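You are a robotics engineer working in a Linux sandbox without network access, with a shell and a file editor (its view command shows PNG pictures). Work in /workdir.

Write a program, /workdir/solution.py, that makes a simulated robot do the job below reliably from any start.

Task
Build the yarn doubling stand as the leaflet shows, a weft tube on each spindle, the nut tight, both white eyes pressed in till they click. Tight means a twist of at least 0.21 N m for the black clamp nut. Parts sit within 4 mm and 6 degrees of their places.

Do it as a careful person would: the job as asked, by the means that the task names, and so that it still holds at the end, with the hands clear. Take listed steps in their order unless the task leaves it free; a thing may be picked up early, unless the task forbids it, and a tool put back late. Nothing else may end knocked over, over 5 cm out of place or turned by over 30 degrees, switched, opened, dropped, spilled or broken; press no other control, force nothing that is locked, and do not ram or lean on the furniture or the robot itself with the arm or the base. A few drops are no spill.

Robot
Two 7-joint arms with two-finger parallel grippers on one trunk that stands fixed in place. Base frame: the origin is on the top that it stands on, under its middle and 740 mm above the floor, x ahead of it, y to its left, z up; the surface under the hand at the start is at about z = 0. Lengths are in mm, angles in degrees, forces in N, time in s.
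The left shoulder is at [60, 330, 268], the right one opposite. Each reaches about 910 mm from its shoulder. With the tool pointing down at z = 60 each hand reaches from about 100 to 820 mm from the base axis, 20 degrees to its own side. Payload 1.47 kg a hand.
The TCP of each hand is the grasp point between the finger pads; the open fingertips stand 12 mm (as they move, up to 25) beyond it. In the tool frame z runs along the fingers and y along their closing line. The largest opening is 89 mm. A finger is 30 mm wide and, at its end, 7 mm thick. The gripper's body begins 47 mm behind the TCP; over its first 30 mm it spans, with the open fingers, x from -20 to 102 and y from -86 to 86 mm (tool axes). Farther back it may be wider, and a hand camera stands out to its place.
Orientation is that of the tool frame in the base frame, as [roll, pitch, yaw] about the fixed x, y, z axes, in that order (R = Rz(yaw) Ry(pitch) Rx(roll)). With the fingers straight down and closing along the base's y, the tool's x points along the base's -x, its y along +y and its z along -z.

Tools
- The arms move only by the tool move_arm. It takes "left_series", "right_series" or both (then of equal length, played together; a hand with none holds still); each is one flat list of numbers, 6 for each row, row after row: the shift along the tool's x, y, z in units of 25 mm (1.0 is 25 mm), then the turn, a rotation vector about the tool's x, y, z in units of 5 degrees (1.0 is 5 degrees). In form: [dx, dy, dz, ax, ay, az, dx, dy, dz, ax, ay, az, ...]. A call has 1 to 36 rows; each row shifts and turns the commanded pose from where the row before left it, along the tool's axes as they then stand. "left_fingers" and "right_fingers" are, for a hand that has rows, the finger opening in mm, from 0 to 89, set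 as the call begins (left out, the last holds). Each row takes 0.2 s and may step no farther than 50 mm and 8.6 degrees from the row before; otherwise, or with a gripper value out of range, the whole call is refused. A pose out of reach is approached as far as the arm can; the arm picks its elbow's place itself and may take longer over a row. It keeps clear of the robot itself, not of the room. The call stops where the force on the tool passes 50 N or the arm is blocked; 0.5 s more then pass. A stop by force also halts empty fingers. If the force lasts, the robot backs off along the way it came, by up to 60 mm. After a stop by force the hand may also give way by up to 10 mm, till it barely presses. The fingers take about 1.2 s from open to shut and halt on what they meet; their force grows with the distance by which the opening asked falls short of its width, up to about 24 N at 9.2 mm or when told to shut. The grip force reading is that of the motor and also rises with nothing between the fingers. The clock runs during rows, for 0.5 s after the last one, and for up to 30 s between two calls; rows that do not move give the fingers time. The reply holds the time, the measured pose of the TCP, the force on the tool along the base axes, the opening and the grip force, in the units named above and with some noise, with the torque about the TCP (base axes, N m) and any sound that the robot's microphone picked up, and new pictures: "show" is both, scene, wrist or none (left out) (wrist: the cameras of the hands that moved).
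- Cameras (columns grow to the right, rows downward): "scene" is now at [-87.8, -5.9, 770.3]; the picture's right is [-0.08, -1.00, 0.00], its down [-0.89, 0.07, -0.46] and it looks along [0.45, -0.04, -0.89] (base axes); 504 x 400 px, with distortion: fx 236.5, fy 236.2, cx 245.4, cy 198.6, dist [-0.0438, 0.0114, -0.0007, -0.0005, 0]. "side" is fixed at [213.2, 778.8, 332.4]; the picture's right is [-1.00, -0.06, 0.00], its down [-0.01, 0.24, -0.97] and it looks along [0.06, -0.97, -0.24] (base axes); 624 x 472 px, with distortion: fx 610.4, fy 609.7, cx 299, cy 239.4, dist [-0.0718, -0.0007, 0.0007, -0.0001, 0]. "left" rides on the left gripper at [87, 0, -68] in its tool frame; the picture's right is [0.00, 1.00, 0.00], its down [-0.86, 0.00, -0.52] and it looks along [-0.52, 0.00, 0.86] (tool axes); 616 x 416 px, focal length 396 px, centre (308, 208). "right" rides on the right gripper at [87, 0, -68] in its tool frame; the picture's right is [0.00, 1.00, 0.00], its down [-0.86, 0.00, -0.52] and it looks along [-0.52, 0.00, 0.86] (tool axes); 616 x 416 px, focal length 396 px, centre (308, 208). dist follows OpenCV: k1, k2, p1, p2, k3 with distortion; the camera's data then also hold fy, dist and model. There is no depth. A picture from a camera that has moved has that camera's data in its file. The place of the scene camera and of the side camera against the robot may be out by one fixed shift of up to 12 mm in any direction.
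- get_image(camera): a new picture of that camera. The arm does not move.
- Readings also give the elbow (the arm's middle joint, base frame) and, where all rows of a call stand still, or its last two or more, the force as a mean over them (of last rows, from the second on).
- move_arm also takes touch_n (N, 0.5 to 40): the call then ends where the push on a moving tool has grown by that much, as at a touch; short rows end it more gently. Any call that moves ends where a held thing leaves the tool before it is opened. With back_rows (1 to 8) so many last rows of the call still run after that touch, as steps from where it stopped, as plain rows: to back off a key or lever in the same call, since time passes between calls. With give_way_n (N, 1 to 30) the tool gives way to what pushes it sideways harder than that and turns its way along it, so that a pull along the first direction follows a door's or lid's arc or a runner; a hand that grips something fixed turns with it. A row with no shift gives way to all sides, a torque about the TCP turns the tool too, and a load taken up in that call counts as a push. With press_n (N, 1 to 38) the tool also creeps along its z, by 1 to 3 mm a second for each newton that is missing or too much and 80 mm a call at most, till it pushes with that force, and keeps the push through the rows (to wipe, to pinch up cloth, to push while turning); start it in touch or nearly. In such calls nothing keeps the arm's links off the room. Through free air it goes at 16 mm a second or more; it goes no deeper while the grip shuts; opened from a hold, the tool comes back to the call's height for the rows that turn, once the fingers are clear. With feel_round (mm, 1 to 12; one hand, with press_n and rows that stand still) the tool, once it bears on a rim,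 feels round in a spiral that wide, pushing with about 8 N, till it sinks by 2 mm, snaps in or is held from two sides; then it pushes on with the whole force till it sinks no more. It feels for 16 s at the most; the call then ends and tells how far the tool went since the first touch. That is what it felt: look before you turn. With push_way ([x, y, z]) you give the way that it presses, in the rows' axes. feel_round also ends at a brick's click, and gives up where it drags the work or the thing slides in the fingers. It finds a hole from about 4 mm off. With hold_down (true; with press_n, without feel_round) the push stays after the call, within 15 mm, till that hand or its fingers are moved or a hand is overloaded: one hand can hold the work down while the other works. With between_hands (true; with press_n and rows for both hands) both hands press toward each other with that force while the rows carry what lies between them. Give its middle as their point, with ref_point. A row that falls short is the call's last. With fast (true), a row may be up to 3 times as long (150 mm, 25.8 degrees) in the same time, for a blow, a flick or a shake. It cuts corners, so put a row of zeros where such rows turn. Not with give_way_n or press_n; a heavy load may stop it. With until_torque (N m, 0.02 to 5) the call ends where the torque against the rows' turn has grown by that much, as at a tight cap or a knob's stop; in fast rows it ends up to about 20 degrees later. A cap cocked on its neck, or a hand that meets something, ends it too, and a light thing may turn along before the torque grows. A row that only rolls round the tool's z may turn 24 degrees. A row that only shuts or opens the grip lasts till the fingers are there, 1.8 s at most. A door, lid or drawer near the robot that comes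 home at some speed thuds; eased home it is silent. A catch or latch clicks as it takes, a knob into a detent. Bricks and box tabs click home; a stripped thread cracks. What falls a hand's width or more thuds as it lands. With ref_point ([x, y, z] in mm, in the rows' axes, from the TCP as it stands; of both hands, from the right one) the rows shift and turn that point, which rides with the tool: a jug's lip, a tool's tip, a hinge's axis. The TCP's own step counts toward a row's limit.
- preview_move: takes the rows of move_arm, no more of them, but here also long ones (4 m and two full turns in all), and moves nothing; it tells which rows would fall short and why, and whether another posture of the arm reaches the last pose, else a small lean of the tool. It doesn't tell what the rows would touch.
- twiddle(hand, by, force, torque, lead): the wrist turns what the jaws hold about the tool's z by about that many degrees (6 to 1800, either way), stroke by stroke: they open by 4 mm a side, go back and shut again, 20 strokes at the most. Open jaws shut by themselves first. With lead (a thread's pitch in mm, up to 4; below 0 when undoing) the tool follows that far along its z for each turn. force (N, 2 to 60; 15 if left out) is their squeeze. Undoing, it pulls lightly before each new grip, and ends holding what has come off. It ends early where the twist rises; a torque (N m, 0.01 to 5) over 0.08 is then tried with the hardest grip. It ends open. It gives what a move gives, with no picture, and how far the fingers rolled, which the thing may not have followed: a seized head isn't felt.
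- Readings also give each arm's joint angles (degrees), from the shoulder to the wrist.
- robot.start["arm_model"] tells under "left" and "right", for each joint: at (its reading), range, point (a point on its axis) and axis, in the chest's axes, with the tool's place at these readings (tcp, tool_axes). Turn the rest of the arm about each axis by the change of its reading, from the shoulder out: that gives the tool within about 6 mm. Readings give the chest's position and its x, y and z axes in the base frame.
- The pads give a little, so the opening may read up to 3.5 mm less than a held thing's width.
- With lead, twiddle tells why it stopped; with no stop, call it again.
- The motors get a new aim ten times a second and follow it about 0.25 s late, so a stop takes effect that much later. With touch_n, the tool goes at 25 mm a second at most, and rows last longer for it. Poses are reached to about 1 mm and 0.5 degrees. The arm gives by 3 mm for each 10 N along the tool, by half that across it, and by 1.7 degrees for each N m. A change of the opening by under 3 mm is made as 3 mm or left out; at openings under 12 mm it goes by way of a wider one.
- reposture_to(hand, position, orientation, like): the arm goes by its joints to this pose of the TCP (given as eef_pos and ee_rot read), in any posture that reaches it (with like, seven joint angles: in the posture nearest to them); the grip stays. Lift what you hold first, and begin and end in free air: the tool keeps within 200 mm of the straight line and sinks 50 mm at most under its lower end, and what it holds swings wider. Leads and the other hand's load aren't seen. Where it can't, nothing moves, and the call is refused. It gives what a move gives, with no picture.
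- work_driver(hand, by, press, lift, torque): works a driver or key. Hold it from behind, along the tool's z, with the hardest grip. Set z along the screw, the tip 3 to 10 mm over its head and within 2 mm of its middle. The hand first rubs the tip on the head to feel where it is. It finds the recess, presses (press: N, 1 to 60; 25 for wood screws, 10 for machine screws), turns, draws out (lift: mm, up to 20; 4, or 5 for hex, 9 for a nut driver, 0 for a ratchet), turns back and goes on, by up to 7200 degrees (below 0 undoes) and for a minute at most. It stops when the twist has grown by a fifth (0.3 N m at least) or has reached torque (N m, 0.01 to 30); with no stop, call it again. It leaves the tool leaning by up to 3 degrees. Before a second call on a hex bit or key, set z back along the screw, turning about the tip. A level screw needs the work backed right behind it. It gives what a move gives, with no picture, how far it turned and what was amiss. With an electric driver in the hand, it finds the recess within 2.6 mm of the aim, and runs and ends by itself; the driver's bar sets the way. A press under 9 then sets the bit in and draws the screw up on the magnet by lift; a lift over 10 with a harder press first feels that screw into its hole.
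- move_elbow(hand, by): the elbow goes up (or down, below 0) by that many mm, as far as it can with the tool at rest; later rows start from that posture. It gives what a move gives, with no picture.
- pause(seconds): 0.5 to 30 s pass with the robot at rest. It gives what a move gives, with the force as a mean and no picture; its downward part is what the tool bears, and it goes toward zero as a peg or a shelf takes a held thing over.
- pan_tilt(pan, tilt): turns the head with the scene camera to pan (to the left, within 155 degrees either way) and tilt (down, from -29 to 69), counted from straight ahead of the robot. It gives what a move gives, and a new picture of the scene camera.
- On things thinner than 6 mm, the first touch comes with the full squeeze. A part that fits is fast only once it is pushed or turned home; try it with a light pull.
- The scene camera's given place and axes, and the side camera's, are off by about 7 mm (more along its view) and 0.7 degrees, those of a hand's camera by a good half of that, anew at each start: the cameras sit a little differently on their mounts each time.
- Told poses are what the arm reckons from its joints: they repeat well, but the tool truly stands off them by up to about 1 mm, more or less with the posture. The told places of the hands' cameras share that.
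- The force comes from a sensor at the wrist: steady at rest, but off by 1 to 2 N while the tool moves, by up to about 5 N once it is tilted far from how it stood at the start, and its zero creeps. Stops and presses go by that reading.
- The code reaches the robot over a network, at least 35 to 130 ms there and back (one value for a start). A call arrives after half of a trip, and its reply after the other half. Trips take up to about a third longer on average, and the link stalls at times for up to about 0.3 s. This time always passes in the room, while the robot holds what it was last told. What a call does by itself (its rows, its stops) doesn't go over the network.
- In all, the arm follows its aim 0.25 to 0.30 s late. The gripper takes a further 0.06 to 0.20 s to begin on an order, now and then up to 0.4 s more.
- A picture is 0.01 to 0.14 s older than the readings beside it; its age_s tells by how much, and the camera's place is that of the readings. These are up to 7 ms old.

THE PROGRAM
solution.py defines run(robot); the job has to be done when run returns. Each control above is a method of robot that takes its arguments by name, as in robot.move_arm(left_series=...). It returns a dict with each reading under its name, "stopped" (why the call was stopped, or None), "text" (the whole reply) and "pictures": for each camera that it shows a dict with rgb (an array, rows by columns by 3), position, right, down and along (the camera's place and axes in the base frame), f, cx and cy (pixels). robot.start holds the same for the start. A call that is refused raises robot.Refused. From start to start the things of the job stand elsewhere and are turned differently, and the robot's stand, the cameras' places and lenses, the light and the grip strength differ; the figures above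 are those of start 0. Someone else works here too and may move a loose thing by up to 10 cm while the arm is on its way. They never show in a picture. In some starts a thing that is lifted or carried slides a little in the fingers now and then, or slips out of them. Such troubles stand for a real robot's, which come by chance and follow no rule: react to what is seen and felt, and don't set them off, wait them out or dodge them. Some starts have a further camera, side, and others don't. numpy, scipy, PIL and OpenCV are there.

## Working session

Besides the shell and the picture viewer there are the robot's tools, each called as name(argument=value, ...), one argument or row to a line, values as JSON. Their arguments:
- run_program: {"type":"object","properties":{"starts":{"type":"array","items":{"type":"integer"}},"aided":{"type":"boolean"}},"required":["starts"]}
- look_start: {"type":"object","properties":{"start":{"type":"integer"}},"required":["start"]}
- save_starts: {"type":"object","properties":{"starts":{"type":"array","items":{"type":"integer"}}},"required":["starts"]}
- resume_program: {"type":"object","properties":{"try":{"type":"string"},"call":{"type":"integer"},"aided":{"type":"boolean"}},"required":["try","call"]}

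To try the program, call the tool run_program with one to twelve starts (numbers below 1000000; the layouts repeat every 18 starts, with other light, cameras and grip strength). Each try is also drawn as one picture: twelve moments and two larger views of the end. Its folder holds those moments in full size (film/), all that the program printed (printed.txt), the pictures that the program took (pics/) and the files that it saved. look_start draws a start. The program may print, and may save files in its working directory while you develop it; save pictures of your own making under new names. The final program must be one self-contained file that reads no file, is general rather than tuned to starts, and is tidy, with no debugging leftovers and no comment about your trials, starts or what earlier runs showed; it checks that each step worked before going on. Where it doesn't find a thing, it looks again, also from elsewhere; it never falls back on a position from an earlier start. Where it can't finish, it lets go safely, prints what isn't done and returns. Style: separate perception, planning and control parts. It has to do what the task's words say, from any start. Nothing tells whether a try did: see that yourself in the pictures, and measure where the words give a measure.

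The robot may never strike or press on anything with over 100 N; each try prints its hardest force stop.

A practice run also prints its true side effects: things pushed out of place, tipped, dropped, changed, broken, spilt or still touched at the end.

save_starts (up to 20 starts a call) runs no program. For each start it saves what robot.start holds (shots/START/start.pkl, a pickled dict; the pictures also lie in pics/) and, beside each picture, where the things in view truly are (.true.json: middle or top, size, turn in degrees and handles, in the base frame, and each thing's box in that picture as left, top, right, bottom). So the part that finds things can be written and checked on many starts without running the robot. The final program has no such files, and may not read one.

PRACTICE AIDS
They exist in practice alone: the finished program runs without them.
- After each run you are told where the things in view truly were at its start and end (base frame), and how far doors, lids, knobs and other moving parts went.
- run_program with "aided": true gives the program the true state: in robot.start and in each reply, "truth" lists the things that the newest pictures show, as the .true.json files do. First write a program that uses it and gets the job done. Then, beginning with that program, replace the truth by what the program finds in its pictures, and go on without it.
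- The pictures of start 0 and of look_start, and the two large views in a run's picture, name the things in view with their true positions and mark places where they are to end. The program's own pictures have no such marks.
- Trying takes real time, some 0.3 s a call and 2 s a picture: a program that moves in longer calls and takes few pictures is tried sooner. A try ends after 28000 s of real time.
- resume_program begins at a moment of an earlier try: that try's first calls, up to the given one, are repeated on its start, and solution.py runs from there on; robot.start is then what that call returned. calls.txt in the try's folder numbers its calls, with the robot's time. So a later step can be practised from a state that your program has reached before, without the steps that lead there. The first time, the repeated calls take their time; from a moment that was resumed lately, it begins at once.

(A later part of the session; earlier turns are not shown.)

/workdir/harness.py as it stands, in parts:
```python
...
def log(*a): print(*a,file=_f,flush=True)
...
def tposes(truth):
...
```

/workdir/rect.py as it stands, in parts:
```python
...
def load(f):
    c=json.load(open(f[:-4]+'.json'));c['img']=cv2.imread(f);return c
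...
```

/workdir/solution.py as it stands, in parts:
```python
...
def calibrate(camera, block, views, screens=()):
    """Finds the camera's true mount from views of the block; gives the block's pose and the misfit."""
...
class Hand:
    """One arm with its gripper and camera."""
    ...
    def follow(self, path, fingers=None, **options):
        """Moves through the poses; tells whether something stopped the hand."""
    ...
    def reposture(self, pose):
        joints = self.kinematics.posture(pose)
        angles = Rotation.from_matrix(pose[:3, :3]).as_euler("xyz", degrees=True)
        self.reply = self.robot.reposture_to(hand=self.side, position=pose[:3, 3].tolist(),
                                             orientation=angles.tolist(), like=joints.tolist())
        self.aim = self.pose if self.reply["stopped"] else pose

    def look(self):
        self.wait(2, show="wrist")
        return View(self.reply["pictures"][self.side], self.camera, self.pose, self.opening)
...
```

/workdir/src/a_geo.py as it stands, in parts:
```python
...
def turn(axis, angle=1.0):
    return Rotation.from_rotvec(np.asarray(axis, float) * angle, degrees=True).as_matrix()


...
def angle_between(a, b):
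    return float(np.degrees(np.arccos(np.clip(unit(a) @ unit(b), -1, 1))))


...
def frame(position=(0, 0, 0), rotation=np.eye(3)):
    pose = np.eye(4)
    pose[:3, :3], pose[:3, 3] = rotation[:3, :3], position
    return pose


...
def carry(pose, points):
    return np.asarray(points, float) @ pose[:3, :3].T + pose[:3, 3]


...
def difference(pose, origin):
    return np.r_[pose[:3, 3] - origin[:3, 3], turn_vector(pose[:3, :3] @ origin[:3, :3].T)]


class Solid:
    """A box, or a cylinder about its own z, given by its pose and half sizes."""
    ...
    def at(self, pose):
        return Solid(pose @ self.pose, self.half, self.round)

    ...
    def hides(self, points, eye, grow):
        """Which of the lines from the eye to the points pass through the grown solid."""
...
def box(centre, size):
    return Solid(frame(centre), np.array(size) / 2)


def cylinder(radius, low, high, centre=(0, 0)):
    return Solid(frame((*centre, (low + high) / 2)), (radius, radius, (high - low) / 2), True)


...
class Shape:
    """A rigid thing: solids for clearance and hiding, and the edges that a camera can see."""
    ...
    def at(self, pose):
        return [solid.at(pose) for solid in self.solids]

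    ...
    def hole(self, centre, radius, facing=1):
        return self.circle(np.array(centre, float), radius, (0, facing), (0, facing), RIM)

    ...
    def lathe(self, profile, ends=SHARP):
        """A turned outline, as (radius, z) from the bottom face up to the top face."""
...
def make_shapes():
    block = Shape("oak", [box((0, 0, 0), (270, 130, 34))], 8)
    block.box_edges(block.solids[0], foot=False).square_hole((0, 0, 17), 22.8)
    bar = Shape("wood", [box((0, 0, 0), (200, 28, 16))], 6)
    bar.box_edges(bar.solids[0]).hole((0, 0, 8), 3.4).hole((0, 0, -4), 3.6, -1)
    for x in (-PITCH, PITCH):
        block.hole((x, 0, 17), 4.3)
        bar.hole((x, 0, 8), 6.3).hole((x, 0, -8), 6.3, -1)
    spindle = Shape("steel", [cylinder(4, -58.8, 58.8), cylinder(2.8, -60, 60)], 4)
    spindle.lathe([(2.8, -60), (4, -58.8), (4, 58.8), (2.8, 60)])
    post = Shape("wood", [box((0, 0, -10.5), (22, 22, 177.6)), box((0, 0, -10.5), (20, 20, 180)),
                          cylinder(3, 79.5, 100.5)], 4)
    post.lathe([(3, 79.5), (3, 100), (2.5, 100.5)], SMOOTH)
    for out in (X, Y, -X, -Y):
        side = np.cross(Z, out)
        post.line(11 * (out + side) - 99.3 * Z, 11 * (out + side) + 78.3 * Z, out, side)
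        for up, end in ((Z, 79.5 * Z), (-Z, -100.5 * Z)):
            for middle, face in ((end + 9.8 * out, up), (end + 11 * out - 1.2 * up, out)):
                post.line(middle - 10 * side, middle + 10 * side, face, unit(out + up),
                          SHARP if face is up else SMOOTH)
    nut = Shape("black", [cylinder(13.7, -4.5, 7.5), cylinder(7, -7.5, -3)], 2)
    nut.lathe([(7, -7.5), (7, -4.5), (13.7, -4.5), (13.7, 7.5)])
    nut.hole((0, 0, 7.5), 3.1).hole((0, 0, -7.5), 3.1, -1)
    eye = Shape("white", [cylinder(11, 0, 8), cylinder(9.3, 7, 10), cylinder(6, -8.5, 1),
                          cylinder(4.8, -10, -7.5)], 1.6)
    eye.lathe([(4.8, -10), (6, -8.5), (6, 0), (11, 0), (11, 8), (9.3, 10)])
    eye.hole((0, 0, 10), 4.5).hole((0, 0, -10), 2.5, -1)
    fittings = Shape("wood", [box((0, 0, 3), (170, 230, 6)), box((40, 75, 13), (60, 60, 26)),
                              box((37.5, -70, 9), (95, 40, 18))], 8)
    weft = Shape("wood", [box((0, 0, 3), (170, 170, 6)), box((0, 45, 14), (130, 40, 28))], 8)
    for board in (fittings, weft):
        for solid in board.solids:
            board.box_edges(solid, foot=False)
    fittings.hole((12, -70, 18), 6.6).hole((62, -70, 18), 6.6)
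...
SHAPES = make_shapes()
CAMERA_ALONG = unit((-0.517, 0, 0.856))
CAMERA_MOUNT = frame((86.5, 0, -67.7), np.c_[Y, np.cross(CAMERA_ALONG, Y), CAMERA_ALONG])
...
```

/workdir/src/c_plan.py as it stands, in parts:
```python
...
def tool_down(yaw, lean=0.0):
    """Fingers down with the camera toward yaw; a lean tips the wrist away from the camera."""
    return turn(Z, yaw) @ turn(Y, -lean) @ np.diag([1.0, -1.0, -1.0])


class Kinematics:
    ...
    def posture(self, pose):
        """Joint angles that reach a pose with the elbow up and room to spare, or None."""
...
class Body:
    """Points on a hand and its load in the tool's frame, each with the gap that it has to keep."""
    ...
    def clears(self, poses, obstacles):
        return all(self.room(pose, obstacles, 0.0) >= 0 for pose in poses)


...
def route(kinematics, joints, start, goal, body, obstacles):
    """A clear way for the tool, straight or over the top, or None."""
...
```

```bash
cd /workdir && cat src/c_plan.py src/d_control.py
```

```text
# ======================================================================================
# Planning
# ======================================================================================

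def tool_down(yaw, lean=0.0):
    """Fingers down with the camera toward yaw; a lean tips the wrist away from the camera."""
    return turn(Z, yaw) @ turn(Y, -lean) @ np.diag([1.0, -1.0, -1.0])


class Kinematics:
    """One arm's joints, from the model that the robot tells."""

    def __init__(self, start, side):
        model = start["arm_model"][side]
        chest = frame(start["chest position"], np.array(start["chest axes"]).T)
        self.rest, self.limits = np.array(model["at"]), np.array(model["range"])
        self.points = carry(chest, model["point"])
        self.axes = unit(np.array(model["axis"]) @ chest[:3, :3].T)
        self.tool = reported_pose(start, side)
        self.shoulder = self.points[0]

    def chain(self, joints):
        """The tool's pose, and a point and the axis of each joint."""
        turns = turn(self.axes * (joints - self.rest)[:, None])
        rotation, shift, points, axes = np.eye(3), np.zeros(3), [], []
        for step, point, axis in zip(turns, self.points, self.axes):
            points.append(rotation @ point + shift)
            axes.append(rotation @ axis)
            rotation = rotation @ step
            shift = points[-1] - rotation @ point
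        return frame(shift, rotation) @ self.tool, np.array(points), np.array(axes)

    def heading(self, point):
        return bearing(np.asarray(point) - self.shoulder)

    def posture(self, pose):
        """Joint angles that reach a pose with the elbow up and room to spare, or None."""
        heading = self.heading(carry(pose, (0, 0, -245)))
        outward = turn(Z, heading) @ X
        forearm = unit(outward - 0.8 * Z)
        aside, under = pose[:3, 2] @ np.cross(Z, outward), pose[:3, 2] @ unit(-0.8 * outward - Z)
        roll = bearing((under, aside)) if pose[:3, 2] @ forearm < 0.95 else 0
        mirror = np.sign(self.axes[0, 2])
        joints, free = np.array([heading * mirror, -20, 0, 140, -roll * mirror, 60, 0.0]), [0, 1, 3, 4, 5, 6]
        tool, _, axes = self.chain(joints)
        left = tool[:3, :3].T @ pose[:3, :3]
        twist = bearing((left[0, 0] + left[1, 1], left[1, 0] - left[0, 1]))
        joints[6] = twist * np.sign(axes[6] @ tool[:3, 2])
        for _ in range(30):
            tool, points, axes = self.chain(joints)
            error = difference(pose, tool) * (1, 1, 1, 3.5, 3.5, 3.5)
            if norm(error) < 0.3:
                joints[[4, 6]] = wrap(joints[[4, 6]])
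                room = np.minimum(joints - self.limits[:, 0], self.limits[:, 1] - joints)
                return joints if (room > (10, 5, 10, 3, 10, 5, 12)).all() else None
            slopes = np.c_[np.cross(axes, tool[:3, 3] - points), 200 * axes][free]
            step = np.degrees(np.linalg.solve(slopes @ slopes.T + 20 * np.eye(6), slopes @ error))
            joints[free] += step * min(1, 25 / abs(step).max())
        return None

    def links(self, joints):
        """Cylinders round the upper arm, the forearm and the wrist."""
        points, solids = self.chain(joints)[1], []
        for a, b, radius in ((1, 3, 70), (3, 4, 65), (4, 6, 55)):
            way = points[b] - points[a]
            solids.append(Solid(frame(points[a] + way / 2, turn_onto(Z, way)),
                                (radius, radius, norm(way) / 2 + 40), True))
        return solids


def reported_pose(reply, side):
    rotation = Rotation.from_euler("xyz", reply[side + "_ee_rot"], degrees=True).as_matrix()
    return frame(reply[side + "_eef_pos"], rotation)


class Body:
    """Points on a hand and its load in the tool's frame, each with the gap that it has to keep."""

    HAND = np.vstack([solid.skin(13) for solid in HAND_SOLIDS])

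    def __init__(self, opening, load=None, spare=0.0):
        fingers = finger_solids(opening)
        self.groups = [(np.vstack([s.skin(5) for s in fingers[0:2] + fingers[4:6]]), 0.8 + spare),
                       (np.vstack([s.skin(11) for s in fingers[2:4] + fingers[6:8]]), 4 + spare),
                       (self.HAND, 7 + spare)]
        if load is not None:
            self.groups.append((load, 0.8 + spare))
        self.balls = [(p.mean(0), norm(p - p.mean(0)).max()) for p, _ in self.groups]

    def room(self, pose, obstacles, enough=6.0):
        """The least gap to the obstacles beyond what is needed; negative where it is too small."""
        for (points, gap), (middle, radius) in zip(self.groups, self.balls):
            points, middle = carry(pose, points), carry(pose, middle)
            for solid in obstacles:
                if solid.distance(middle) < radius + gap + enough:
                    enough = min(enough, solid.distance(points).min() - gap)
                    if enough < 0:
                        return enough
        return enough

    def clears(self, poses, obstacles):
        return all(self.room(pose, obstacles, 0.0) >= 0 for pose in poses)


def leg(start, goal, step=40.0, twist=None):
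    """Poses along a straight line; twist picks the way round for the turn about the tool's z."""
    swing = turn_onto(start[:3, 2], goal[:3, 2])
    roll = bearing((swing @ start[:3, :3]).T @ goal[:3, 0])
    if twist is not None:
        roll = twist + wrap(roll - twist)
    shift, swing = goal[:3, 3] - start[:3, 3], turn_vector(swing)
    count = int(np.ceil(max(norm(shift) / step, (norm(swing) + abs(roll)) / 8, 1)))
    return [frame(start[:3, 3] + s * shift, turn(swing, s) @ start[:3, :3] @ turn(Z, s * roll))
            for s in np.linspace(0, 1, count + 1)[1:]]


def route(kinematics, joints, start, goal, body, obstacles):
    """A clear way for the tool, straight or over the top, or None."""
    end = kinematics.posture(goal)
    if end is None:
        return None
    twist = (end[6] - joints[6]) * np.sign(kinematics.axes[6] @ kinematics.tool[:3, 2])
    top = max(start[2, 3], goal[2, 3])
    for height in [None, *np.arange(top, max(top + 1, 470), 30)]:
        if height is None:
            path = leg(start, goal, 30, twist)
        else:
            up, over = (shifted(pose, (height - pose[2, 3]) * Z) for pose in (start, goal))
            path = leg(start, up, 30) + leg(up, over, 30, twist) + leg(over, goal, 30)
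        if body.clears(path[1:-2], obstacles):
            return path
    return None


class Grip:
    """How a part is held from above: its width, the level of the fingertips on it, and the turn
    about its axis after which it looks the same."""

    def __init__(self, width, tip, symmetry, reversible):
        self.width, self.tip, self.symmetry, self.reversible = width, tip, symmetry, reversible

    def spins(self):
        return [frame(rotation=turn(Z, angle)) for angle in range(0, 360, self.symmetry)]

    def tool(self, lean=0.0, aside=0.0, higher=0.0):
        """The tool's pose in the part's frame."""
        return frame((0, 0, self.tip + higher), tool_down(0, lean)) @ frame(
            (aside, 0, -fingertip(self.width)))


GRIPS = {"spindle": Grip(8, 30, 15, True), "post": Grip(22, 50, 90, False),
         "orange tube": Grip(48, 5, 15, True), "purple tube": Grip(48, 5, 15, True),
         "bar": Grip(28, -5, 180, False), "nut": Grip(27, -3, 10, False), "eye": Grip(22, 1, 10, False)}


def plan_grasp(kinematics, kind, pose, obstacles):
    """The best way to take a standing part from above: the tool's pose and the opening, or None."""
    grip, best = GRIPS[kind], (np.inf, None)
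    bodies = {extra: Body(grip.width + extra) for extra in (0, 7, 14)}
    ways = sorted((0.6 * abs(lean) + 0.5 * abs(aside + 0.25 * lean) + 1.5 * higher, lean, aside, higher)
                  for lean in range(-40, 41, 8) for aside in (0, -5, 5, -9, 9) for higher in (0, 2, 4))
    for cost, lean, aside, higher in ways:
        for spin in grip.spins() if cost < best[0] else ():
            tool = pose @ spin @ grip.tool(lean, aside, higher)
            joints = kinematics.posture(tool)
            if joints is None or abs(joints[6]) > 145 or cost + (joints[6] / 90) ** 2 >= best[0]:
                continue
            way_in = [tool @ frame((0, 0, -back)) for back in (0, 15, 35, 60)]
            shut = bodies[0].room(tool, obstacles, 2.5)
            for extra in (14, 7) if shut >= 0 and kinematics.posture(way_in[-1]) is not None else ():
                room = min(shut, *(bodies[extra].room(p, obstacles, 2.5) for p in way_in))
                total = cost + (joints[6] / 90) ** 2 + 1.5 * (2.5 - room) + 0.2 * (14 - extra)
                if room >= 0 and total < best[0]:
                    best = (total, (tool, grip.width + extra))
    return best[1]


# ======================================================================================
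# Control
# ======================================================================================

class Setback(Exception):
    """A step did not work out."""


class Hand:
    """One arm with its gripper and camera."""

    def __init__(self, robot, side):
        self.robot, self.side, self.reply = robot, side, robot.start
        self.kinematics, self.camera = Kinematics(robot.start, side), Camera()
        self.aim = self.pose

    def reading(self, name):
        return np.array(self.reply[f"{self.side}_{name}"], float)

    @property
    def pose(self):
        return reported_pose(self.reply, self.side)

    @property
    def opening(self):
        return float(self.reading("width"))

    @property
    def joints(self):
        return self.reading("joint angles")

    def follow(self, path, fingers=None, **options):
        """Moves through the poses; tells whether something stopped the hand."""
        if fingers is not None:
            options[self.side + "_fingers"] = float(np.clip(fingers, 0, 89))
        for first in range(0, len(path), 36):
            rows = []
            for pose in path[first:first + 36]:
                step, self.aim = inverse(self.aim) @ pose, pose
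                rows += [*(step[:3, 3] / 25), *(turn_vector(step) / 5)]
            options[self.side + "_series"] = [float(value) for value in rows]
            self.reply = self.robot.move_arm(**options)
            if self.reply["stopped"]:
                reached = min(path, key=lambda p: norm(difference(p, self.pose)))
                self.aim = frame(self.pose[:3, 3], reached)
                return True
            lag = difference(self.pose, self.aim)
            if norm(self.reading("ft_force")) < 3 and (norm(lag[:3]) > 2.5 or norm(lag[3:]) > 1.5):
                self.aim = self.pose
        return False

    def move(self, goal, step=30.0, **options):
        return self.follow(leg(self.aim, goal, step), **options)

    def wait(self, rows=1, **options):
        return self.follow([self.aim] * rows, **options)

    def settle(self, goal, point=(0, 0, 0), within=0.2):
        """Brings a point of the tool's frame exactly over its place, against the joints' friction."""
        self.follow(leg(self.aim, goal, 10) + [goal])
        for _ in range(5):
            error = (carry(goal, point) - carry(self.pose, point)) * (1, 1, 0)
            if norm(error) < within:
                break
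            self.move(shifted(self.aim, 0.8 * error))

    def reposture(self, pose):
        joints = self.kinematics.posture(pose)
        angles = Rotation.from_matrix(pose[:3, :3]).as_euler("xyz", degrees=True)
        self.reply = self.robot.reposture_to(hand=self.side, position=pose[:3, 3].tolist(),
                                             orientation=angles.tolist(), like=joints.tolist())
        self.aim = self.pose if self.reply["stopped"] else pose

    def look(self):
        self.wait(2, show="wrist")
        return View(self.reply["pictures"][self.side], self.camera, self.pose, self.opening)
```

```bash
cd /workdir && cat harness.py dev.py exp2.py
```

```text
# ---------------- development harness ----------------
import pickle, time, sys, traceback
np.set_printoptions(suppress=True,precision=2,linewidth=200)
_f=open('log.txt','w');REC=[];TAG=['']
def log(*a): print(*a,file=_f,flush=True)
KIND={'dark oak block':'block','steel spindle':'spindle','orange weft tube':'orange tube','purple weft tube':'purple tube','square post':'post','guide bar':'bar','black clamp nut':'nut','white thread eye':'eye','fittings board':'fittings board','weft board':'weft board'}
def tposes(truth):
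    o=[]
    for t in truth or []:
        if t['name'] in KIND:
            k=KIND[t['name']];c=np.array(t['centre'],float)
            if 'board' in k:c[2]=0
            elif t['tilt'] in (0,180): c[2]=np.mean(t['foot_top_z'])
            o.append((k,frame(c,turn(Z,t['yaw'])@turn(X,180 if t['tilt']>170 else 0)),t['tilt']))
    return o
class Spy:
    def __init__(s,r): s.r=r;s.start=r.start;s.Refused=r.Refused;s.n=0;s.truth=r.start.get('truth');s.keys=set(r.start);globals()['SPY']=s
    def __getattr__(s,name):
        def f(**k):
            try:o=getattr(s.r,name)(**k)
            except s.Refused as e: log('   #REFUSED',name,e);raise
            s.n+=1;s.truth=o.get('truth',s.truth)
            sd=k.get('hand') or ('left' if 'left_series' in k else 'right')
            a={x:(len(v)//6 if 'series' in x else v) for x,v in k.items() if x not in('like','orientation','position','hand','show')}
            ex={x:v for x,v in o.items() if x not in s.keys and 'allow' not in x and 'mean force' not in x and x!='truth' and not x.startswith('stopped')}
            a=' '.join(f"{x.split('_',1)[-1] if x.startswith(sd) else x}={np.round(v,2) if not isinstance(v,str) else v}" for x,v in a.items())
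            if sd+'_eef_pos' in o: log('   #%d'%s.n,o['time_s'],sd[0],name if name!='move_arm' else '',a,o[sd+'_eef_pos'],'F',o[sd+'_ft_force'],'w',o[sd+'_width'],(o['stopped'] or '').split('; the commanded')[0],ex or '','|T',o[sd+'_ft_torque'],o[sd+'_ee_rot'],np.round(o[sd+'_joint angles']).astype(int))
            else: log('   #%d'%s.n,name,o['text'][:200])
            return o
        return f
_look=Hand.look
def _spy_look(self,*a,**k):
    v=_look(self,*a,**k);c=dict(self.reply['pictures'][self.side]);c['rgb']=cv2.imencode('.png',c['rgb'])[1]
    v.index=len(REC);log('   view',v.index,self.side,TAG[0])
    REC.append(dict(pic=c,tag=TAG[0],side=self.side,p=v.tool[:3,3],R=v.tool[:3,:3],w=v.opening,truth=SPY.truth,mount=self.camera.mount,call=SPY.n))
    return v
Hand.look=_spy_look
def tlog(*kinds): log('TRUTH',' '.join(f"{t['name'].split()[-1]} {t['centre']} y{t['yaw']} t{t['tilt']} {t['foot_top_z']}".replace('.0','') for t in SPY.truth or [] if KIND.get(t['name']) in kinds))
_run=run
def run(robot):
    try:_run(Spy(robot))
    except Exception: log(traceback.format_exc());raise
    finally: pickle.dump((robot.start.get('truth'),REC),open('rec.pkl','wb'))
import os;os.environ["OMP_NUM_THREADS"]=os.environ["OPENBLAS_NUM_THREADS"]="1"
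import glob,pickle,time,sys
for _f in sorted(glob.glob('/workdir/src/[a-e]_*.py')): exec(compile(open(_f).read(),_f,'exec'))
np.set_printoptions(suppress=True,precision=2,linewidth=200)
KIND={'dark oak block':'block','steel spindle':'spindle','orange weft tube':'orange tube','purple weft tube':'purple tube','square post':'post','guide bar':'bar','black clamp nut':'nut','white thread eye':'eye','fittings board':'fittings board','weft board':'weft board'}
def tposes(truth):
    o=[]
    for t in truth:
        if t['name'] in KIND:
            k=KIND[t['name']];c=np.array(t['centre'],float)
            if 'board' in k:c[2]=0
            elif t['tilt'] in (0,180): c[2]=np.mean(t['foot_top_z'])
            o.append((k,frame(c,turn(Z,t['yaw'])@turn(X,180 if t['tilt']>170 else 0)),t['tilt']))
    return o
def loadrec(d,told=False):
    t,R=pickle.load(open(d+'/rec.pkl','rb'));cams={'left':Camera(),'right':Camera()};V=[]
    for r in R:
        c=r['pic'];c['rgb']=cv2.imdecode(c['rgb'],1)
        tool=frame(r['p'],r['R'])
        if told: tool=frame(c['position'],Rotation.from_matrix(np.c_[c['right'],c['down'],c['along']]).as_matrix())@inverse(CAMERA_MOUNT)
        v=View(c,cams[r['side']],tool,r['w']);v.tag=r['tag'];v.side=r['side'];v.truth=r['truth'];v.rec=r;V.append(v)
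    return t,V
def overlay(v,items,centre=None,r=None,out=400,screens=(),gamma=1):
    im=(255*(v.rgb[...,::-1]/255.)**gamma).astype('u1')
    if centre is None: s=out/616;o=np.zeros(2);sz=(out,int(416*s))
    else:
        rp=r*v.focal/norm(centre-v.pose[:3,3]);s=out/(2*rp);o=v.project(np.array(centre,float))-rp;sz=(out,out)
    im=cv2.warpAffine(im,np.array([[s,0,-o[0]*s],[0,s,-o[1]*s]]),sz,flags=cv2.INTER_CUBIC)
    for sh,T in items:
        c=Contour(sh,T,v,screens)
        for p,ol in zip((c.pixels-o)*s,c.outline): cv2.circle(im,(int(p[0]*16),int(p[1]*16)),14,(0,0,255) if ol else (255,255,0),-1,cv2.LINE_AA,4)
    return im
def sheet(ims,cols,f='pics/a.png'):
    h=max(i.shape[0] for i in ims);w=max(i.shape[1] for i in ims)
    M=np.zeros((h*((len(ims)+cols-1)//cols),w*min(cols,len(ims)),3),np.uint8)
    for k,i in enumerate(ims):M[k//cols*h:k//cols*h+i.shape[0],k%cols*w:k%cols*w+i.shape[1]]=i
    cv2.imwrite(f,M)
W={}
def obstacles(skip=()):
    return [box((300,0,-50),(2000,2000,100)),cylinder(55,0,330,(60,330)),cylinder(55,0,330,(60,-330))]+[s for n,(k,p) in W.items() if n not in skip for s in SHAPES[k].at(p)]
def travel(h,goal,load=None,skip=()):
    path=route(h.kinematics,h.joints,h.aim,goal,Body(h.opening,load,4),obstacles(skip))
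    if path is None: raise Setback('no route')
    if h.follow(path): log('TRAVEL STOPPED')
def views(h,pt,n=2,up=75,skip=(),lean=0):
    out=[];az=h.kinematics.heading(pt);used=[]
    for up in (up,up+50,up+110,up+170):
      for d in (45,-45,90,-90,0,135,-135):
        p=frame(pt+up*Z,tool_down(az+d,lean))
        if len(out)<n and all(abs(d-u)>60 for u in used) and Body(89,None,4).room(p,obstacles())>0 and h.kinematics.posture(p) is not None:
            travel(h,p);out.append(h.look());used.append(d)
    return out
def setup(robot):
    H={s:Hand(robot,s) for s in('left','right')}
    for s,sg in (('left',1),('right',-1)): H[s].reposture(frame((340,sg*390,330),tool_down(0,20)))
    SPY.get_image(camera='scene')
    for k,p,t in tposes(SPY.truth): W[k+('2' if k in W else '')]=(k,p)
    for s,sg in (('left',1),('right',-1)):
        h=H[s];TAG[0]='survey';h.look()
        for y in (230,20): travel(h,frame((340,sg*y,330),tool_down(0,20)));v=h.look()
        B=[p for k,p,t in tposes(SPY.truth) if k=='block'][0];vs=[v];TAG[0]='calib'
        az=h.kinematics.heading(B[:3,3])
        for d,z,l in ((115,150,0),(-115,150,0),(0,150,22),(0,70,0)):
            travel(h,frame(B[:3,3]+z*Z,tool_down(az+d,l)));vs.append(h.look())
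        B,m=calibrate(h.camera,B,vs);log('calib',difference(h.camera.mount,CAMERA_MOUNT),m);W['block']=('block',B)
        travel(h,frame((340,sg*390,330),tool_down(0,0)))
    return H
GR={'spindle':(8,28),'orange tube':(48,2.5),'purple tube':(48,2.5),'post':(22,47.5),'bar':(28,-5),'nut':(27,-4),'eye':(22,0)}
def pick(h,name):
    k,P=W[name];TAG[0]='see '+name;sh=SHAPES[k];w,tip=GRIPS[k].width,GRIPS[k].tip
    h.wait(fingers=89)
    vs=views(h,carry(P,(0,0,sh.half[2]*.7)))
    P=fit(sh,P,vs,FREE if 'tube' in k else trust(3,1),obstacles([name]),(12,10,8,6,4,3,2,1.5) if 'tube' in k else (4,3,2,1.5));log('seen',name,difference(P,W[name][1]))
    g=plan_grasp(h.kinematics,k,P,obstacles([name]))[0];log('grasp',g[:3,2]);h.wait(fingers=w+12)
    travel(h,g@frame((0,0,-(sh.half[2]-tip+15))));h.settle(h.aim);h.move(g,5,touch_n=5);h.settle(g);h.wait(fingers=0);h.wait(2)
    hold=inverse(h.pose)@P;log('hold',hold[:3,3],hold[:3,2])
    TAG[0]='held '+name;h.look()
    h.move(shifted(h.aim,40*Z),5);v=h.look()
    del W[name]
    return k,refit(h,k,hold,v)
def refit(h,k,hold,v):
    P=fit(SHAPES[k],v.tool@hold,[v],trust((1,1,.3),(1,2,1),v.tool),(),(5,3,2,1.5));n=inverse(v.tool)@P
    log('inhand',difference(n,hold));tlog(k);return n
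def hover(h,k,hold,seat,up):
    c=[]
    for a in range(0,360,{'post':90,'bar':180}.get(k,15)):
        g=shifted(seat,up*Z)@frame(rotation=turn(Z,a))@inverse(hold);q=h.kinematics.posture(g)
        if q is not None and Body(h.opening+12).room(shifted(g,-up*Z),obstacles()[:3]+SHAPES['block'].at(W['block'][1]))>0:c.append((abs(q[6]),a,g))
    _,a,g=min(c,key=lambda x:x[0]);travel(h,g,carry(hold,SHAPES[k].skin));return frame(rotation=turn(Z,a))
def level(P): return frame(P[:3,3],turn_onto(P[:3,2],Z)@P[:3,:3])
def put(h,name,k,hold,on,rel,engage,final=8):
    TAG[0]='put '+name
    seat=level(W[on][1]@rel);spin=hover(h,k,hold,seat,engage+25);v=h.look();hold=refit(h,k,hold,v)
    if on in('block','bar'):
        B=fit(SHAPES[on],W[on][1],[v],FLAT,SHAPES[k].at(v.tool@hold)+obstacles([on]));log('target',difference(B,W[on][1]));W[on]=(on,B);seat=level(B@rel)
    g=seat@spin@inverse(hold);tip=carry(hold,(0,0,-SHAPES[k].half[2]))
    h.settle(shifted(g,(engage+2.5)*Z),tip);log('err',carry(h.pose,tip)-seat[:3,3]);h.look()
    st=h.move(shifted(h.aim,-8*Z),.7,touch_n=2.5);log('AT',carry(h.pose,tip),carry(h.pose,tip)-seat[:3,3])
    h.move(shifted(h.aim,-(engage+5)*Z),1,touch_n=final);log('END',carry(h.pose,tip));hold=refit(h,k,hold,h.look())
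    W[name]=(k,h.pose@hold)
def leave(h,name):
    k,P=W[name];TAG[0]='done '+name
    h.wait(fingers=h.opening+14);h.move(shifted(h.aim,70*Z),10);h.wait(fingers=89)
    vs=views(h,carry(P,(0,0,SHAPES[k].half[2]*.7)));Q=fit(SHAPES[k],P,vs,trust(3,2),obstacles([name]));log('left',name,Q[:3,3],Q[:3,2]*57,difference(Q,P));tlog(k,'block','post');W[name]=(k,Q)

def resume(robot,d,st):
    s0=pickle.load(open('/workdir/shots/%d/start.pkl'%st,'rb'));cur=robot.start;robot.start=s0
    H=[Hand(robot,s) for s in('left','right')];w,*m=pickle.load(open('/workdir/runs/'+d+'/state.pkl','rb'));W.update(w)
    for h,mm in zip(H,m):h.reply=cur;h.aim=h.pose;h.camera.mount=mm
    SPY.keys=set(s0)
    return H
def show(L,R,k,hold):
    TAG[0]='show '+k
    travel(R,frame((330,-20,330),tool_down(-90)),carry(hold,SHAPES[k].skin));R.look()
    pt=carry(R.pose@hold,(0,0,0));log('SHOW',pt)
    for lean in (-59,-75):
        Rl=tool_down(90,lean);travel(L,frame(pt-Rl@(CAMERA_MOUNT[:3,3]+CAMERA_ALONG*175),Rl));L.look()
    travel(L,frame((340,390,330),tool_down(60,0)))
def run(robot):
    L,R=resume(robot,'007_start4',4)
    W['bar']=('bar',frame((368,-265,14),turn(Z,1)));W['post']=('post',W['block'][1]@frame((0,0,17-22+100.5)))
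    TAG[0]='post';vs=views(R,carry(W['post'][1],(0,0,80)));P=fit(SHAPES['post'],W['post'][1],vs,trust(2,1),obstacles(['post']));log('post',difference(P,W['post'][1]));W['post']=('post',P)
    k,hold=pick(R,'bar');put(R,k,k,hold,'post',frame((0,0,79.5-4+8)),25);leave(R,k)
    k,hold=pick(R,'nut');show(L,R,k,hold);put(R,k,k,hold,'bar',frame((0,0,15.5)),9,4)
    pickle.dump((W,L.camera.mount,R.camera.mount),open('state.pkl','wb'))
    for i in range(4):
        R.reply=robot.twiddle(hand='right',by=1080,lead=1.0,torque=0.3,force=15);R.aim=R.pose;log(R.reply['text'].split('head pan')[1]);R.look();tlog('nut','bar','post')
        if R.reply['stopped']:break
    leave(R,'nut')
    k,hold=pick(R,'eye2');show(L,R,k,hold);put(R,'eye2',k,hold,'bar',frame((80,0,8)),10,5);leave(R,'eye2')
    P=W['eye2'][1];R.wait(fingers=0);travel(R,frame(carry(P,(0,0,10+24+8)),R.aim));R.move(shifted(R.aim,-12*Z),1,touch_n=3)
    for i in range(22):
        R.move(shifted(R.aim,-1*Z));tlog('eye','bar')
        if R.reading('ft_force')[2]>28:break
    leave(R,'eye2')
```

View /workdir/start0/pics/000_scene.png

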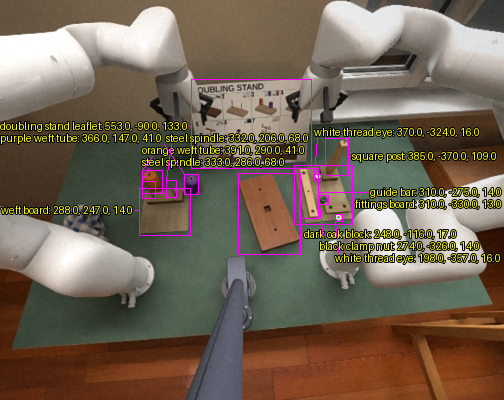

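```bash
cd /workdir && ls runs runs/008* && cut -c1-260 runs/008*/log.txt | sed -n '1,60p'; python -c "
import json
for t in json.load(open('shots/4/pics/000_scene.true.json')): print(t)" 2>&1 | cut -c1-300; ls shots/4 shots/4/pics
```

```text
runs:
002_start1
003_start0
004_start2
005_start4
006_start4
007_start4
008_start4

runs/008_start4:
calls.txt
film
film.png
log.txt
pics
printed.txt
rec.pkl
solution.py
state.pkl
   #1 418.7 r  series=12 [303.0, -36.2, 267.5] F [0.3, 0.2, 0.2] w 88.9   |T [-0.03, 0.03, -0.02] [-179.8, -0.1, 95.4] [ 21 -21  26 129  10  70 -54]
   #2 419.8 r  series=2 [303.2, -35.6, 267.0] F [0.2, 0.2, 0.1] w 88.9   |T [-0.03, 0.03, -0.02] [-179.8, -0.1, 95.3] [ 21 -20  26 129  10  70 -53]
   view 0 right post
   #3 422.9 r  series=12 [302.9, -35.7, 266.9] F [-0.7, 0.0, -0.1] w 88.9   |T [0.0, -0.09, -0.01] [179.9, 0.3, 5.1] [  4 -24  40 128  16  72  31]
   #4 424.0 r  series=2 [303.0, -35.5, 267.2] F [-0.1, 0.1, -0.1] w 88.9   |T [-0.03, -0.02, 0.0] [179.9, 0.3, 5.3] [  4 -24  40 128  16  72  31]
   view 1 right post
post [-0.44 -0.45 -0.28 -0.01 -0.01  0.4 ]
   #5 424.9 r  fingers=89.0 series=1 [303.0, -35.5, 267.2] F [-0.1, 0.1, -0.1] w 88.9   |T [-0.03, -0.01, -0.01] [179.9, 0.3, 5.3] [  4 -24  40 128  16  72  31]
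   #6 427.6 r  series=10 [367.7, -265.5, 94.3] F [-0.1, 0.1, 0.4] w 88.9   |T [-0.03, -0.04, -0.01] [-179.9, -0.2, 56.9] [  3 -17  10 159   5  38 -49]
   #7 428.6 r  series=2 [367.1, -265.1, 93.9] F [-0.2, 0.0, -0.4] w 88.9   |T [0.01, -0.03, 0.0] [-180.0, -0.2, 56.8] [  3 -17  10 159   5  38 -49]
   view 2 right see bar
   #8 431.7 r  series=12 [367.3, -265.3, 94.1] F [0.0, -0.4, -0.4] w 88.9   |T [0.05, -0.02, -0.01] [-179.8, 0.0, -33.2] [-12 -18  26 158  13  39  35]
   #9 432.8 r  series=2 [367.1, -265.4, 94.1] F [0.2, -0.2, -0.5] w 88.9   |T [0.01, 0.02, 0.0] [-179.9, 0.0, -33.2] [-12 -18  26 159  13  39  35]
   view 3 right see bar
seen bar [ 0.21  0.15 -0.26  0.51  0.06 -0.09]
grasp [-0.    0.01 -1.  ]
   #10 434.6 r  fingers=40.0 series=1 [367.1, -265.4, 94.1] F [0.2, 0.1, -0.3] w 40.0   |T [-0.03, 0.03, 0.0] [-179.9, 0.0, -33.2] [-12 -18  26 159  13  39  35]
   #11 436.2 r  series=5 [368.1, -265.3, 61.0] F [0.1, -0.3, -0.4] w 40.0   |T [0.04, 0.02, 0.0] [-179.7, 0.3, 0.9] [ -8 -11  22 160   8  31   5]
   #12 437.3 r  series=2 [368.1, -265.4, 61.2] F [0.0, -0.5, -0.3] w 40.0   |T [0.07, 0.0, -0.01] [-179.7, 0.3, 0.8] [ -8 -11  22 160   8  31   5]
   #13 438.1 r  series=1 [368.1, -265.4, 61.2] F [-0.1, -0.4, -0.3] w 40.0   |T [0.05, -0.01, 0.0] [-179.7, 0.3, 0.8] [ -8 -11  22 160   8  31   5]
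   #14 439.0 r  series=1 [368.1, -265.4, 61.2] F [-0.1, -0.5, -0.4] w 40.0   |T [0.07, -0.01, 0.0] [-179.7, 0.3, 0.8] [ -8 -11  22 160   8  31   5]
   #15 439.8 r  series=1 [368.1, -265.4, 61.2] F [-0.1, -0.4, -0.3] w 40.0   |T [0.05, -0.02, -0.01] [-179.7, 0.3, 0.8] [ -8 -11  22 160   8  31   5]
   #16 440.7 r  series=1 [368.1, -265.4, 61.2] F [0.0, -0.4, -0.4] w 40.0   |T [0.05, 0.0, -0.01] [-179.7, 0.3, 0.8] [ -8 -11  22 160   8  31   5]
   #17 441.5 r  series=1 [368.1, -265.4, 61.2] F [-0.1, -0.3, -0.5] w 40.0   |T [0.03, -0.02, -0.01] [-179.7, 0.3, 0.8] [ -8 -11  22 160   8  31   5]
   #18 443.4 r  touch_n=5 series=6 [367.2, -265.8, 32.6] F [-0.2, 0.3, -0.5] w 40.0   |T [-0.05, -0.03, 0.0] [-179.7, 0.3, 0.7] [-10  -4  22 161   5  24   7]
   #19 444.4 r  series=2 [367.2, -265.6, 32.8] F [0.2, -0.1, 0.2] w 40.0   |T [0.0, 0.03, 0.0] [-179.7, 0.2, 0.8] [-10  -4  22 161   5  24   7]
   #20 445.2 r  series=1 [368.2, -265.6, 33.0] F [-0.3, 0.0, 0.0] w 40.0   |T [-0.01, -0.04, 0.0] [-179.7, 0.3, 0.8] [-10  -4  22 160   5  24   7]
   #21 446.1 r  series=1 [368.4, -264.3, 32.9] F [-0.5, 0.0, 0.0] w 40.0   |T [-0.01, -0.06, -0.01] [-179.7, 0.3, 0.8] [-10  -4  22 160   5  24   8]
   #22 446.9 r  series=1 [368.4, -265.7, 33.0] F [-0.2, -0.1, 0.2] w 40.0   |T [0.0, -0.03, -0.01] [-179.7, 0.3, 0.8] [-10  -4  22 160   5  24   7]
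   #23 447.8 r  series=1 [368.2, -264.5, 32.8] F [-0.2, -0.1, 0.5] w 40.0   |T [0.0, -0.04, 0.0] [-179.7, 0.3, 0.8] [-10  -4  22 160   5  24   8]
   #24 448.6 r  series=1 [368.2, -264.6, 32.8] F [-0.4, -0.1, 0.5] w 40.0   |T [0.01, -0.07, -0.01] [-179.7, 0.3, 0.8] [-10  -4  22 160   5  24   8]
   #25 450.1 r  fingers=0.0 series=1 [368.4, -265.5, 32.7] F [0.4, -0.2, 0.3] w 27.9   |T [0.01, 0.09, -0.02] [-179.7, 0.2, 0.8] [-10  -4  22 160   5  24   7]
   #26 451.1 r  series=2 [368.4, -265.5, 32.7] F [0.1, 0.0, 0.2] w 27.9   |T [-0.02, -0.09, -0.01] [-179.7, 0.3, 0.8] [-10  -4  22 160   5  24   7]
hold [-0.09 -0.56 18.96] [-0.  0. -1.]
   #27 452.2 r  series=2 [368.3, -265.5, 32.7] F [0.2, -0.5, 0.2] w 27.9   |T [0.05, -0.05, -0.01] [-179.7, 0.3, 0.8] [-10  -4  22 160   5  24   7]
   view 4 right held bar
   #28 454.4 r  series=8 [369.0, -265.3, 73.2] F [0.1, 0.0, -0.7] w 27.9   |T [-0.01, 0.0, -0.02] [-179.7, 0.2, 0.8] [ -8 -13  21 159   9  33   4]
   #29 455.5 r  series=2 [368.7, -265.4, 72.9] F [-0.2, -0.2, -0.8] w 27.9   |T [0.02, -0.02, -0.02] [-179.7, 0.3, 0.8] [ -8 -13  21 159   9  33   4]
   view 5 right held bar
inhand [ 0.09  0.75 -0.07 -0.   -0.3   0.06]
TRUTH bar [369, -265, 54] y1 t0 [46, 62]
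   #30 461.0 r  series=24 [302.6, -36.9, 263.9] F [-0.3, -0.2, -0.7] w 27.9   |T [0.03, -0.05, -0.01] [-179.9, -0.1, 122.1] [ 28 -20  19 130   7  69 -78]
   #31 462.1 r  series=2 [302.7, -37.1, 263.9] F [-0.2, -0.3, -0.5] w 27.9   |T [0.03, -0.05, -0.01] [-179.9, -0.1, 122.0] [ 28 -20  19 130   7  69 -78]
   view 6 right put bar
inhand [-0.28 -0.24  0.19  0.03  0.24 -0.02]
TRUTH bar [303, -37, 245] y122 t0 [237, 254]
   #32 463.6 r  series=4 [302.0, -37.1, 241.8] F [0.1, -0.3, -0.3] w 27.9   |T [0.04, 0.01, -0.01] [179.8, 0.2, 122.5] [ 29 -19  20 133   7  65 -78]
   #33 464.4 r  series=1 [303.0, -35.7, 241.9] F [0.0, -0.5, -0.6] w 27.9   |T [0.08, -0.01, -0.02] [179.8, 0.2, 122.4] [ 29 -19  20 132   7  65 -78]
   #34 465.3 r  series=1 [302.8, -35.7, 241.9] F [-0.1, -0.5, -0.4] w 27.9   |T [0.07, -0.03, -0.01] [179.8, 0.2, 122.5] [ 29 -19  20 132   7  65 -78]
   #35 466.1 r  series=1 [301.7, -35.6, 241.7] F [-0.2, -0.3, -0.7] w 27.9   |T [0.04, -0.04, -0.01] [179.8, 0.2, 122.5] [ 29 -19  20 133   7  65 -78]
   #36 467.0 r  series=1 [302.8, -35.5, 241.5] F [-0.3, -0.3, -0.6] w 27.9   |T [0.05, -0.06, -0.01] [179.8, 0.2, 122.4] [ 29 -19  20 132   7  65 -78]
   #37 467.8 r  series=1 [302.7, -35.5, 241.6] F [-0.1, -0.3, -0.5] w 27.9   |T [0.05, -0.03, -0.01] [179.8, 0.2, 122.5] [ 29 -19  20 132   7  65 -78]
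err [ 0.31  0.21 18.8 ]
   #38 468.8 r  series=2 [302.7, -35.5, 241.5] F [-0.2, -0.5, -0.5] w 27.9   |T [0.07, -0.04, -0.01] [179.8, 0.2, 122.5] [ 29 -19  20 132   7  65 -78]
   view 7 right put bar
   #39 471.9 r  touch_n=2.5 series=12 [302.7, -35.6, 233.5] F [-0.4, -0.2, -0.6] w 27.9   |T [0.02, -0.06, -0.01] [179.8, 0.2, 122.5] [ 29 -18  20 134   7  64 -78]
AT [302.9  -35.88 206.43] [ 0.31  0.11 10.7 ]
   #40 477.6 r  touch_n=8 series=30 [302.8, -36.1, 213.7] F [-0.8, -0.1, 1.2] w 27.9 stopped in row 25 (right hand): the force on the tool changed by as much as was asked  |T [0.0, -0.09, -0.02] [179.8, 0.2, 122.5] [ 29 -17  20 136   6  60 -77]
END [303.   -36.38 186.63]
   #41 478.6 r  series=2 [302.8, -36.0, 213.7] F [-0.8, -0.1, 0.9] w 27.9   |T [0.0, -0.11, -0.02] [179.8, 0.2, 122.5] [ 29 -17  20 136   6  60 -77]
time_s
things
shots/4:
pics
start.pkl

shots/4/pics:
000_left.json
000_left.png
000_left.true.json
000_right.json
000_right.png
000_right.true.json
000_scene.json
000_scene.png
000_scene.true.json
000_side.json
000_side.png
000_side.true.json
```

```bash
cd /workdir && python - <<'E'
import re
s=open('src/a_geo.py').read()
s=s.replace('''    nut = Shape("black", [cylinder(13.7, -4.5, 7.5), cylinder(7, -7.5, -3)], 2)
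    nut.lathe([(7, -7.5), (7, -4.5), (13.7, -4.5), (13.7, 7.5)])''','''    nut = Shape("black", [cylinder(13.7, -3.5, 7.5), cylinder(7.5, -7.5, -2.5)], 2)
    nut.lathe([(7.5, -7.5), (7.5, -3.5), (13.7, -3.5), (13.7, 7.5)])''')
s=s.replace('''cylinder(9.3, 7, 10), cylinder(6, -8.5, 1),
                          cylinder(4.8, -10, -7.5)], 1.6)
    eye.lathe([(4.8, -10), (6, -8.5), (6, 0), (11, 0), (11, 8), (9.3, 10)])''','''cylinder(9.5, 7, 10), cylinder(5.7, -8.5, 1),
                          cylinder(4.3, -10, -7.5)], 1.6)
    eye.lathe([(4.3, -10), (5.7, -8.5), (5.7, 0), (11, 0), (11, 8), (9.5, 10)])''')
s=s.replace('.hole((0, 0, -4), 3.6, -1)','.hole((0, 0, -3), 3.4, -1)')
open('src/a_geo.py','w').write(s)
s=open('src/c_plan.py').read()
s=s.replace('''class Grip:''','''def plan_views(kinematics, point, body, obstacles, screens, count=2, offset=0):
    """Poses of the tool from which the camera sees a point from different sides."""
    heading, chosen = kinematics.heading(point), []
    ways = sorted((distance + 3 * abs(lean) + 0.6 * abs(abs(side) - 45), distance, lean, side + offset)
                  for distance in (170, 210, 260, 320, 390) for lean in (0, -12, -24, 12, 24)
                  for side in (-135, -90, -45, -20, 20, 45, 90, 135))
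    for _, distance, lean, side in ways:
        rotation = tool_down(heading + side, lean)
        eye = point - rotation @ CAMERA_ALONG * distance
        tool = frame(eye - rotation @ CAMERA_MOUNT[:3, 3], rotation)
        if (all(angle_between(eye - point, other - point) > 30 for other, _, _ in chosen)
                and not any(solid.hides(point[None] + 0.15 * (eye - point), eye, 10)[0]
                            for solid in screens)
                and body.clears([tool], obstacles)):
            joints = kinematics.posture(tool)
            if joints is not None:
                chosen.append((eye, joints[6], tool))
            if len(chosen) == count:
                break
    return [tool for _, _, tool in sorted(chosen, key=lambda way: -abs(way[1]))]


class Grip:''')
open('src/c_plan.py','w').write(s)
E
cat > exp3.py <<'E'
W={}
def obstacles(skip=()):
    return [box((300,0,-50),(2000,2000,100)),cylinder(62,0,330,(60,330)),cylinder(62,0,330,(60,-330)),cylinder(50,0,800)]+LEAF+[s for n,(k,p) in W.items() if n not in skip for s in SHAPES[k].at(p)]
LEAF=[]
def travel(h,goal,load=None,skip=()):
    path=route(h.kinematics,h.joints,h.aim,goal,Body(h.opening,load,4),obstacles(skip))
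    if path is None: log('NO ROUTE');return
    if h.follow(path): log('TRAVEL STOPPED')
def upd():
    SPY.get_image(camera='scene');n={}
    for k,p,t in tposes(SPY.truth): n[k+('2' if k in n else '')]=(k,p)
    W.update(n)
def run(robot):
    H={s:Hand(robot,s) for s in('left','right')}
    for t in robot.start['truth']:
        if 'leaflet' in t['name']: log(t);LEAF.append(Solid(frame(t['centre'],turn(Y,30)),(25,215,160)))
    for s,sg in (('left',1),('right',-1)): H[s].reposture(frame((370,sg*390,330),tool_down(0,20)))
    upd()
    for s,sg in (('left',1),('right',-1)):
        h=H[s];TAG[0]='survey';h.look()
        for y in (210,20): travel(h,frame((370,sg*y,330),tool_down(0,20)));v=h.look()
        B=[p for k,p,t in tposes(SPY.truth) if k=='block'][0];vs=[v];TAG[0]='calib'
        az=h.kinematics.heading(B[:3,3])
        for d,z,l in ((115,150,0),(0,150,22),(-115,150,0),(0,70,0)):
            travel(h,frame(B[:3,3]+z*Z,tool_down(az+d,l)));vs.append(h.look())
        B,m=calibrate(h.camera,B,vs);log('calib',difference(h.camera.mount,CAMERA_MOUNT),m);W['block']=('block',B)
        for n,(k,P) in list(W.items()):
            if 'board' in k or k=='block' or P[1,3]*sg<0: continue
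            TAG[0]='see '+n
            vv=plan_views(h.kinematics,carry(P,(0,0,max(0,SHAPES[k].half[2]-25))),Body(89,None,10),obstacles(),obstacles([n])[1:])
            if len(vv)<2: log('FEW VIEWS',n,len(vv))
            for p in vv: travel(h,p);h.look()
        travel(h,frame((370,sg*390,330),tool_down(0,20)))
E
cat src/[a-d]_*.py exp3.py harness.py > solution.py
```

```text
(no output)
```

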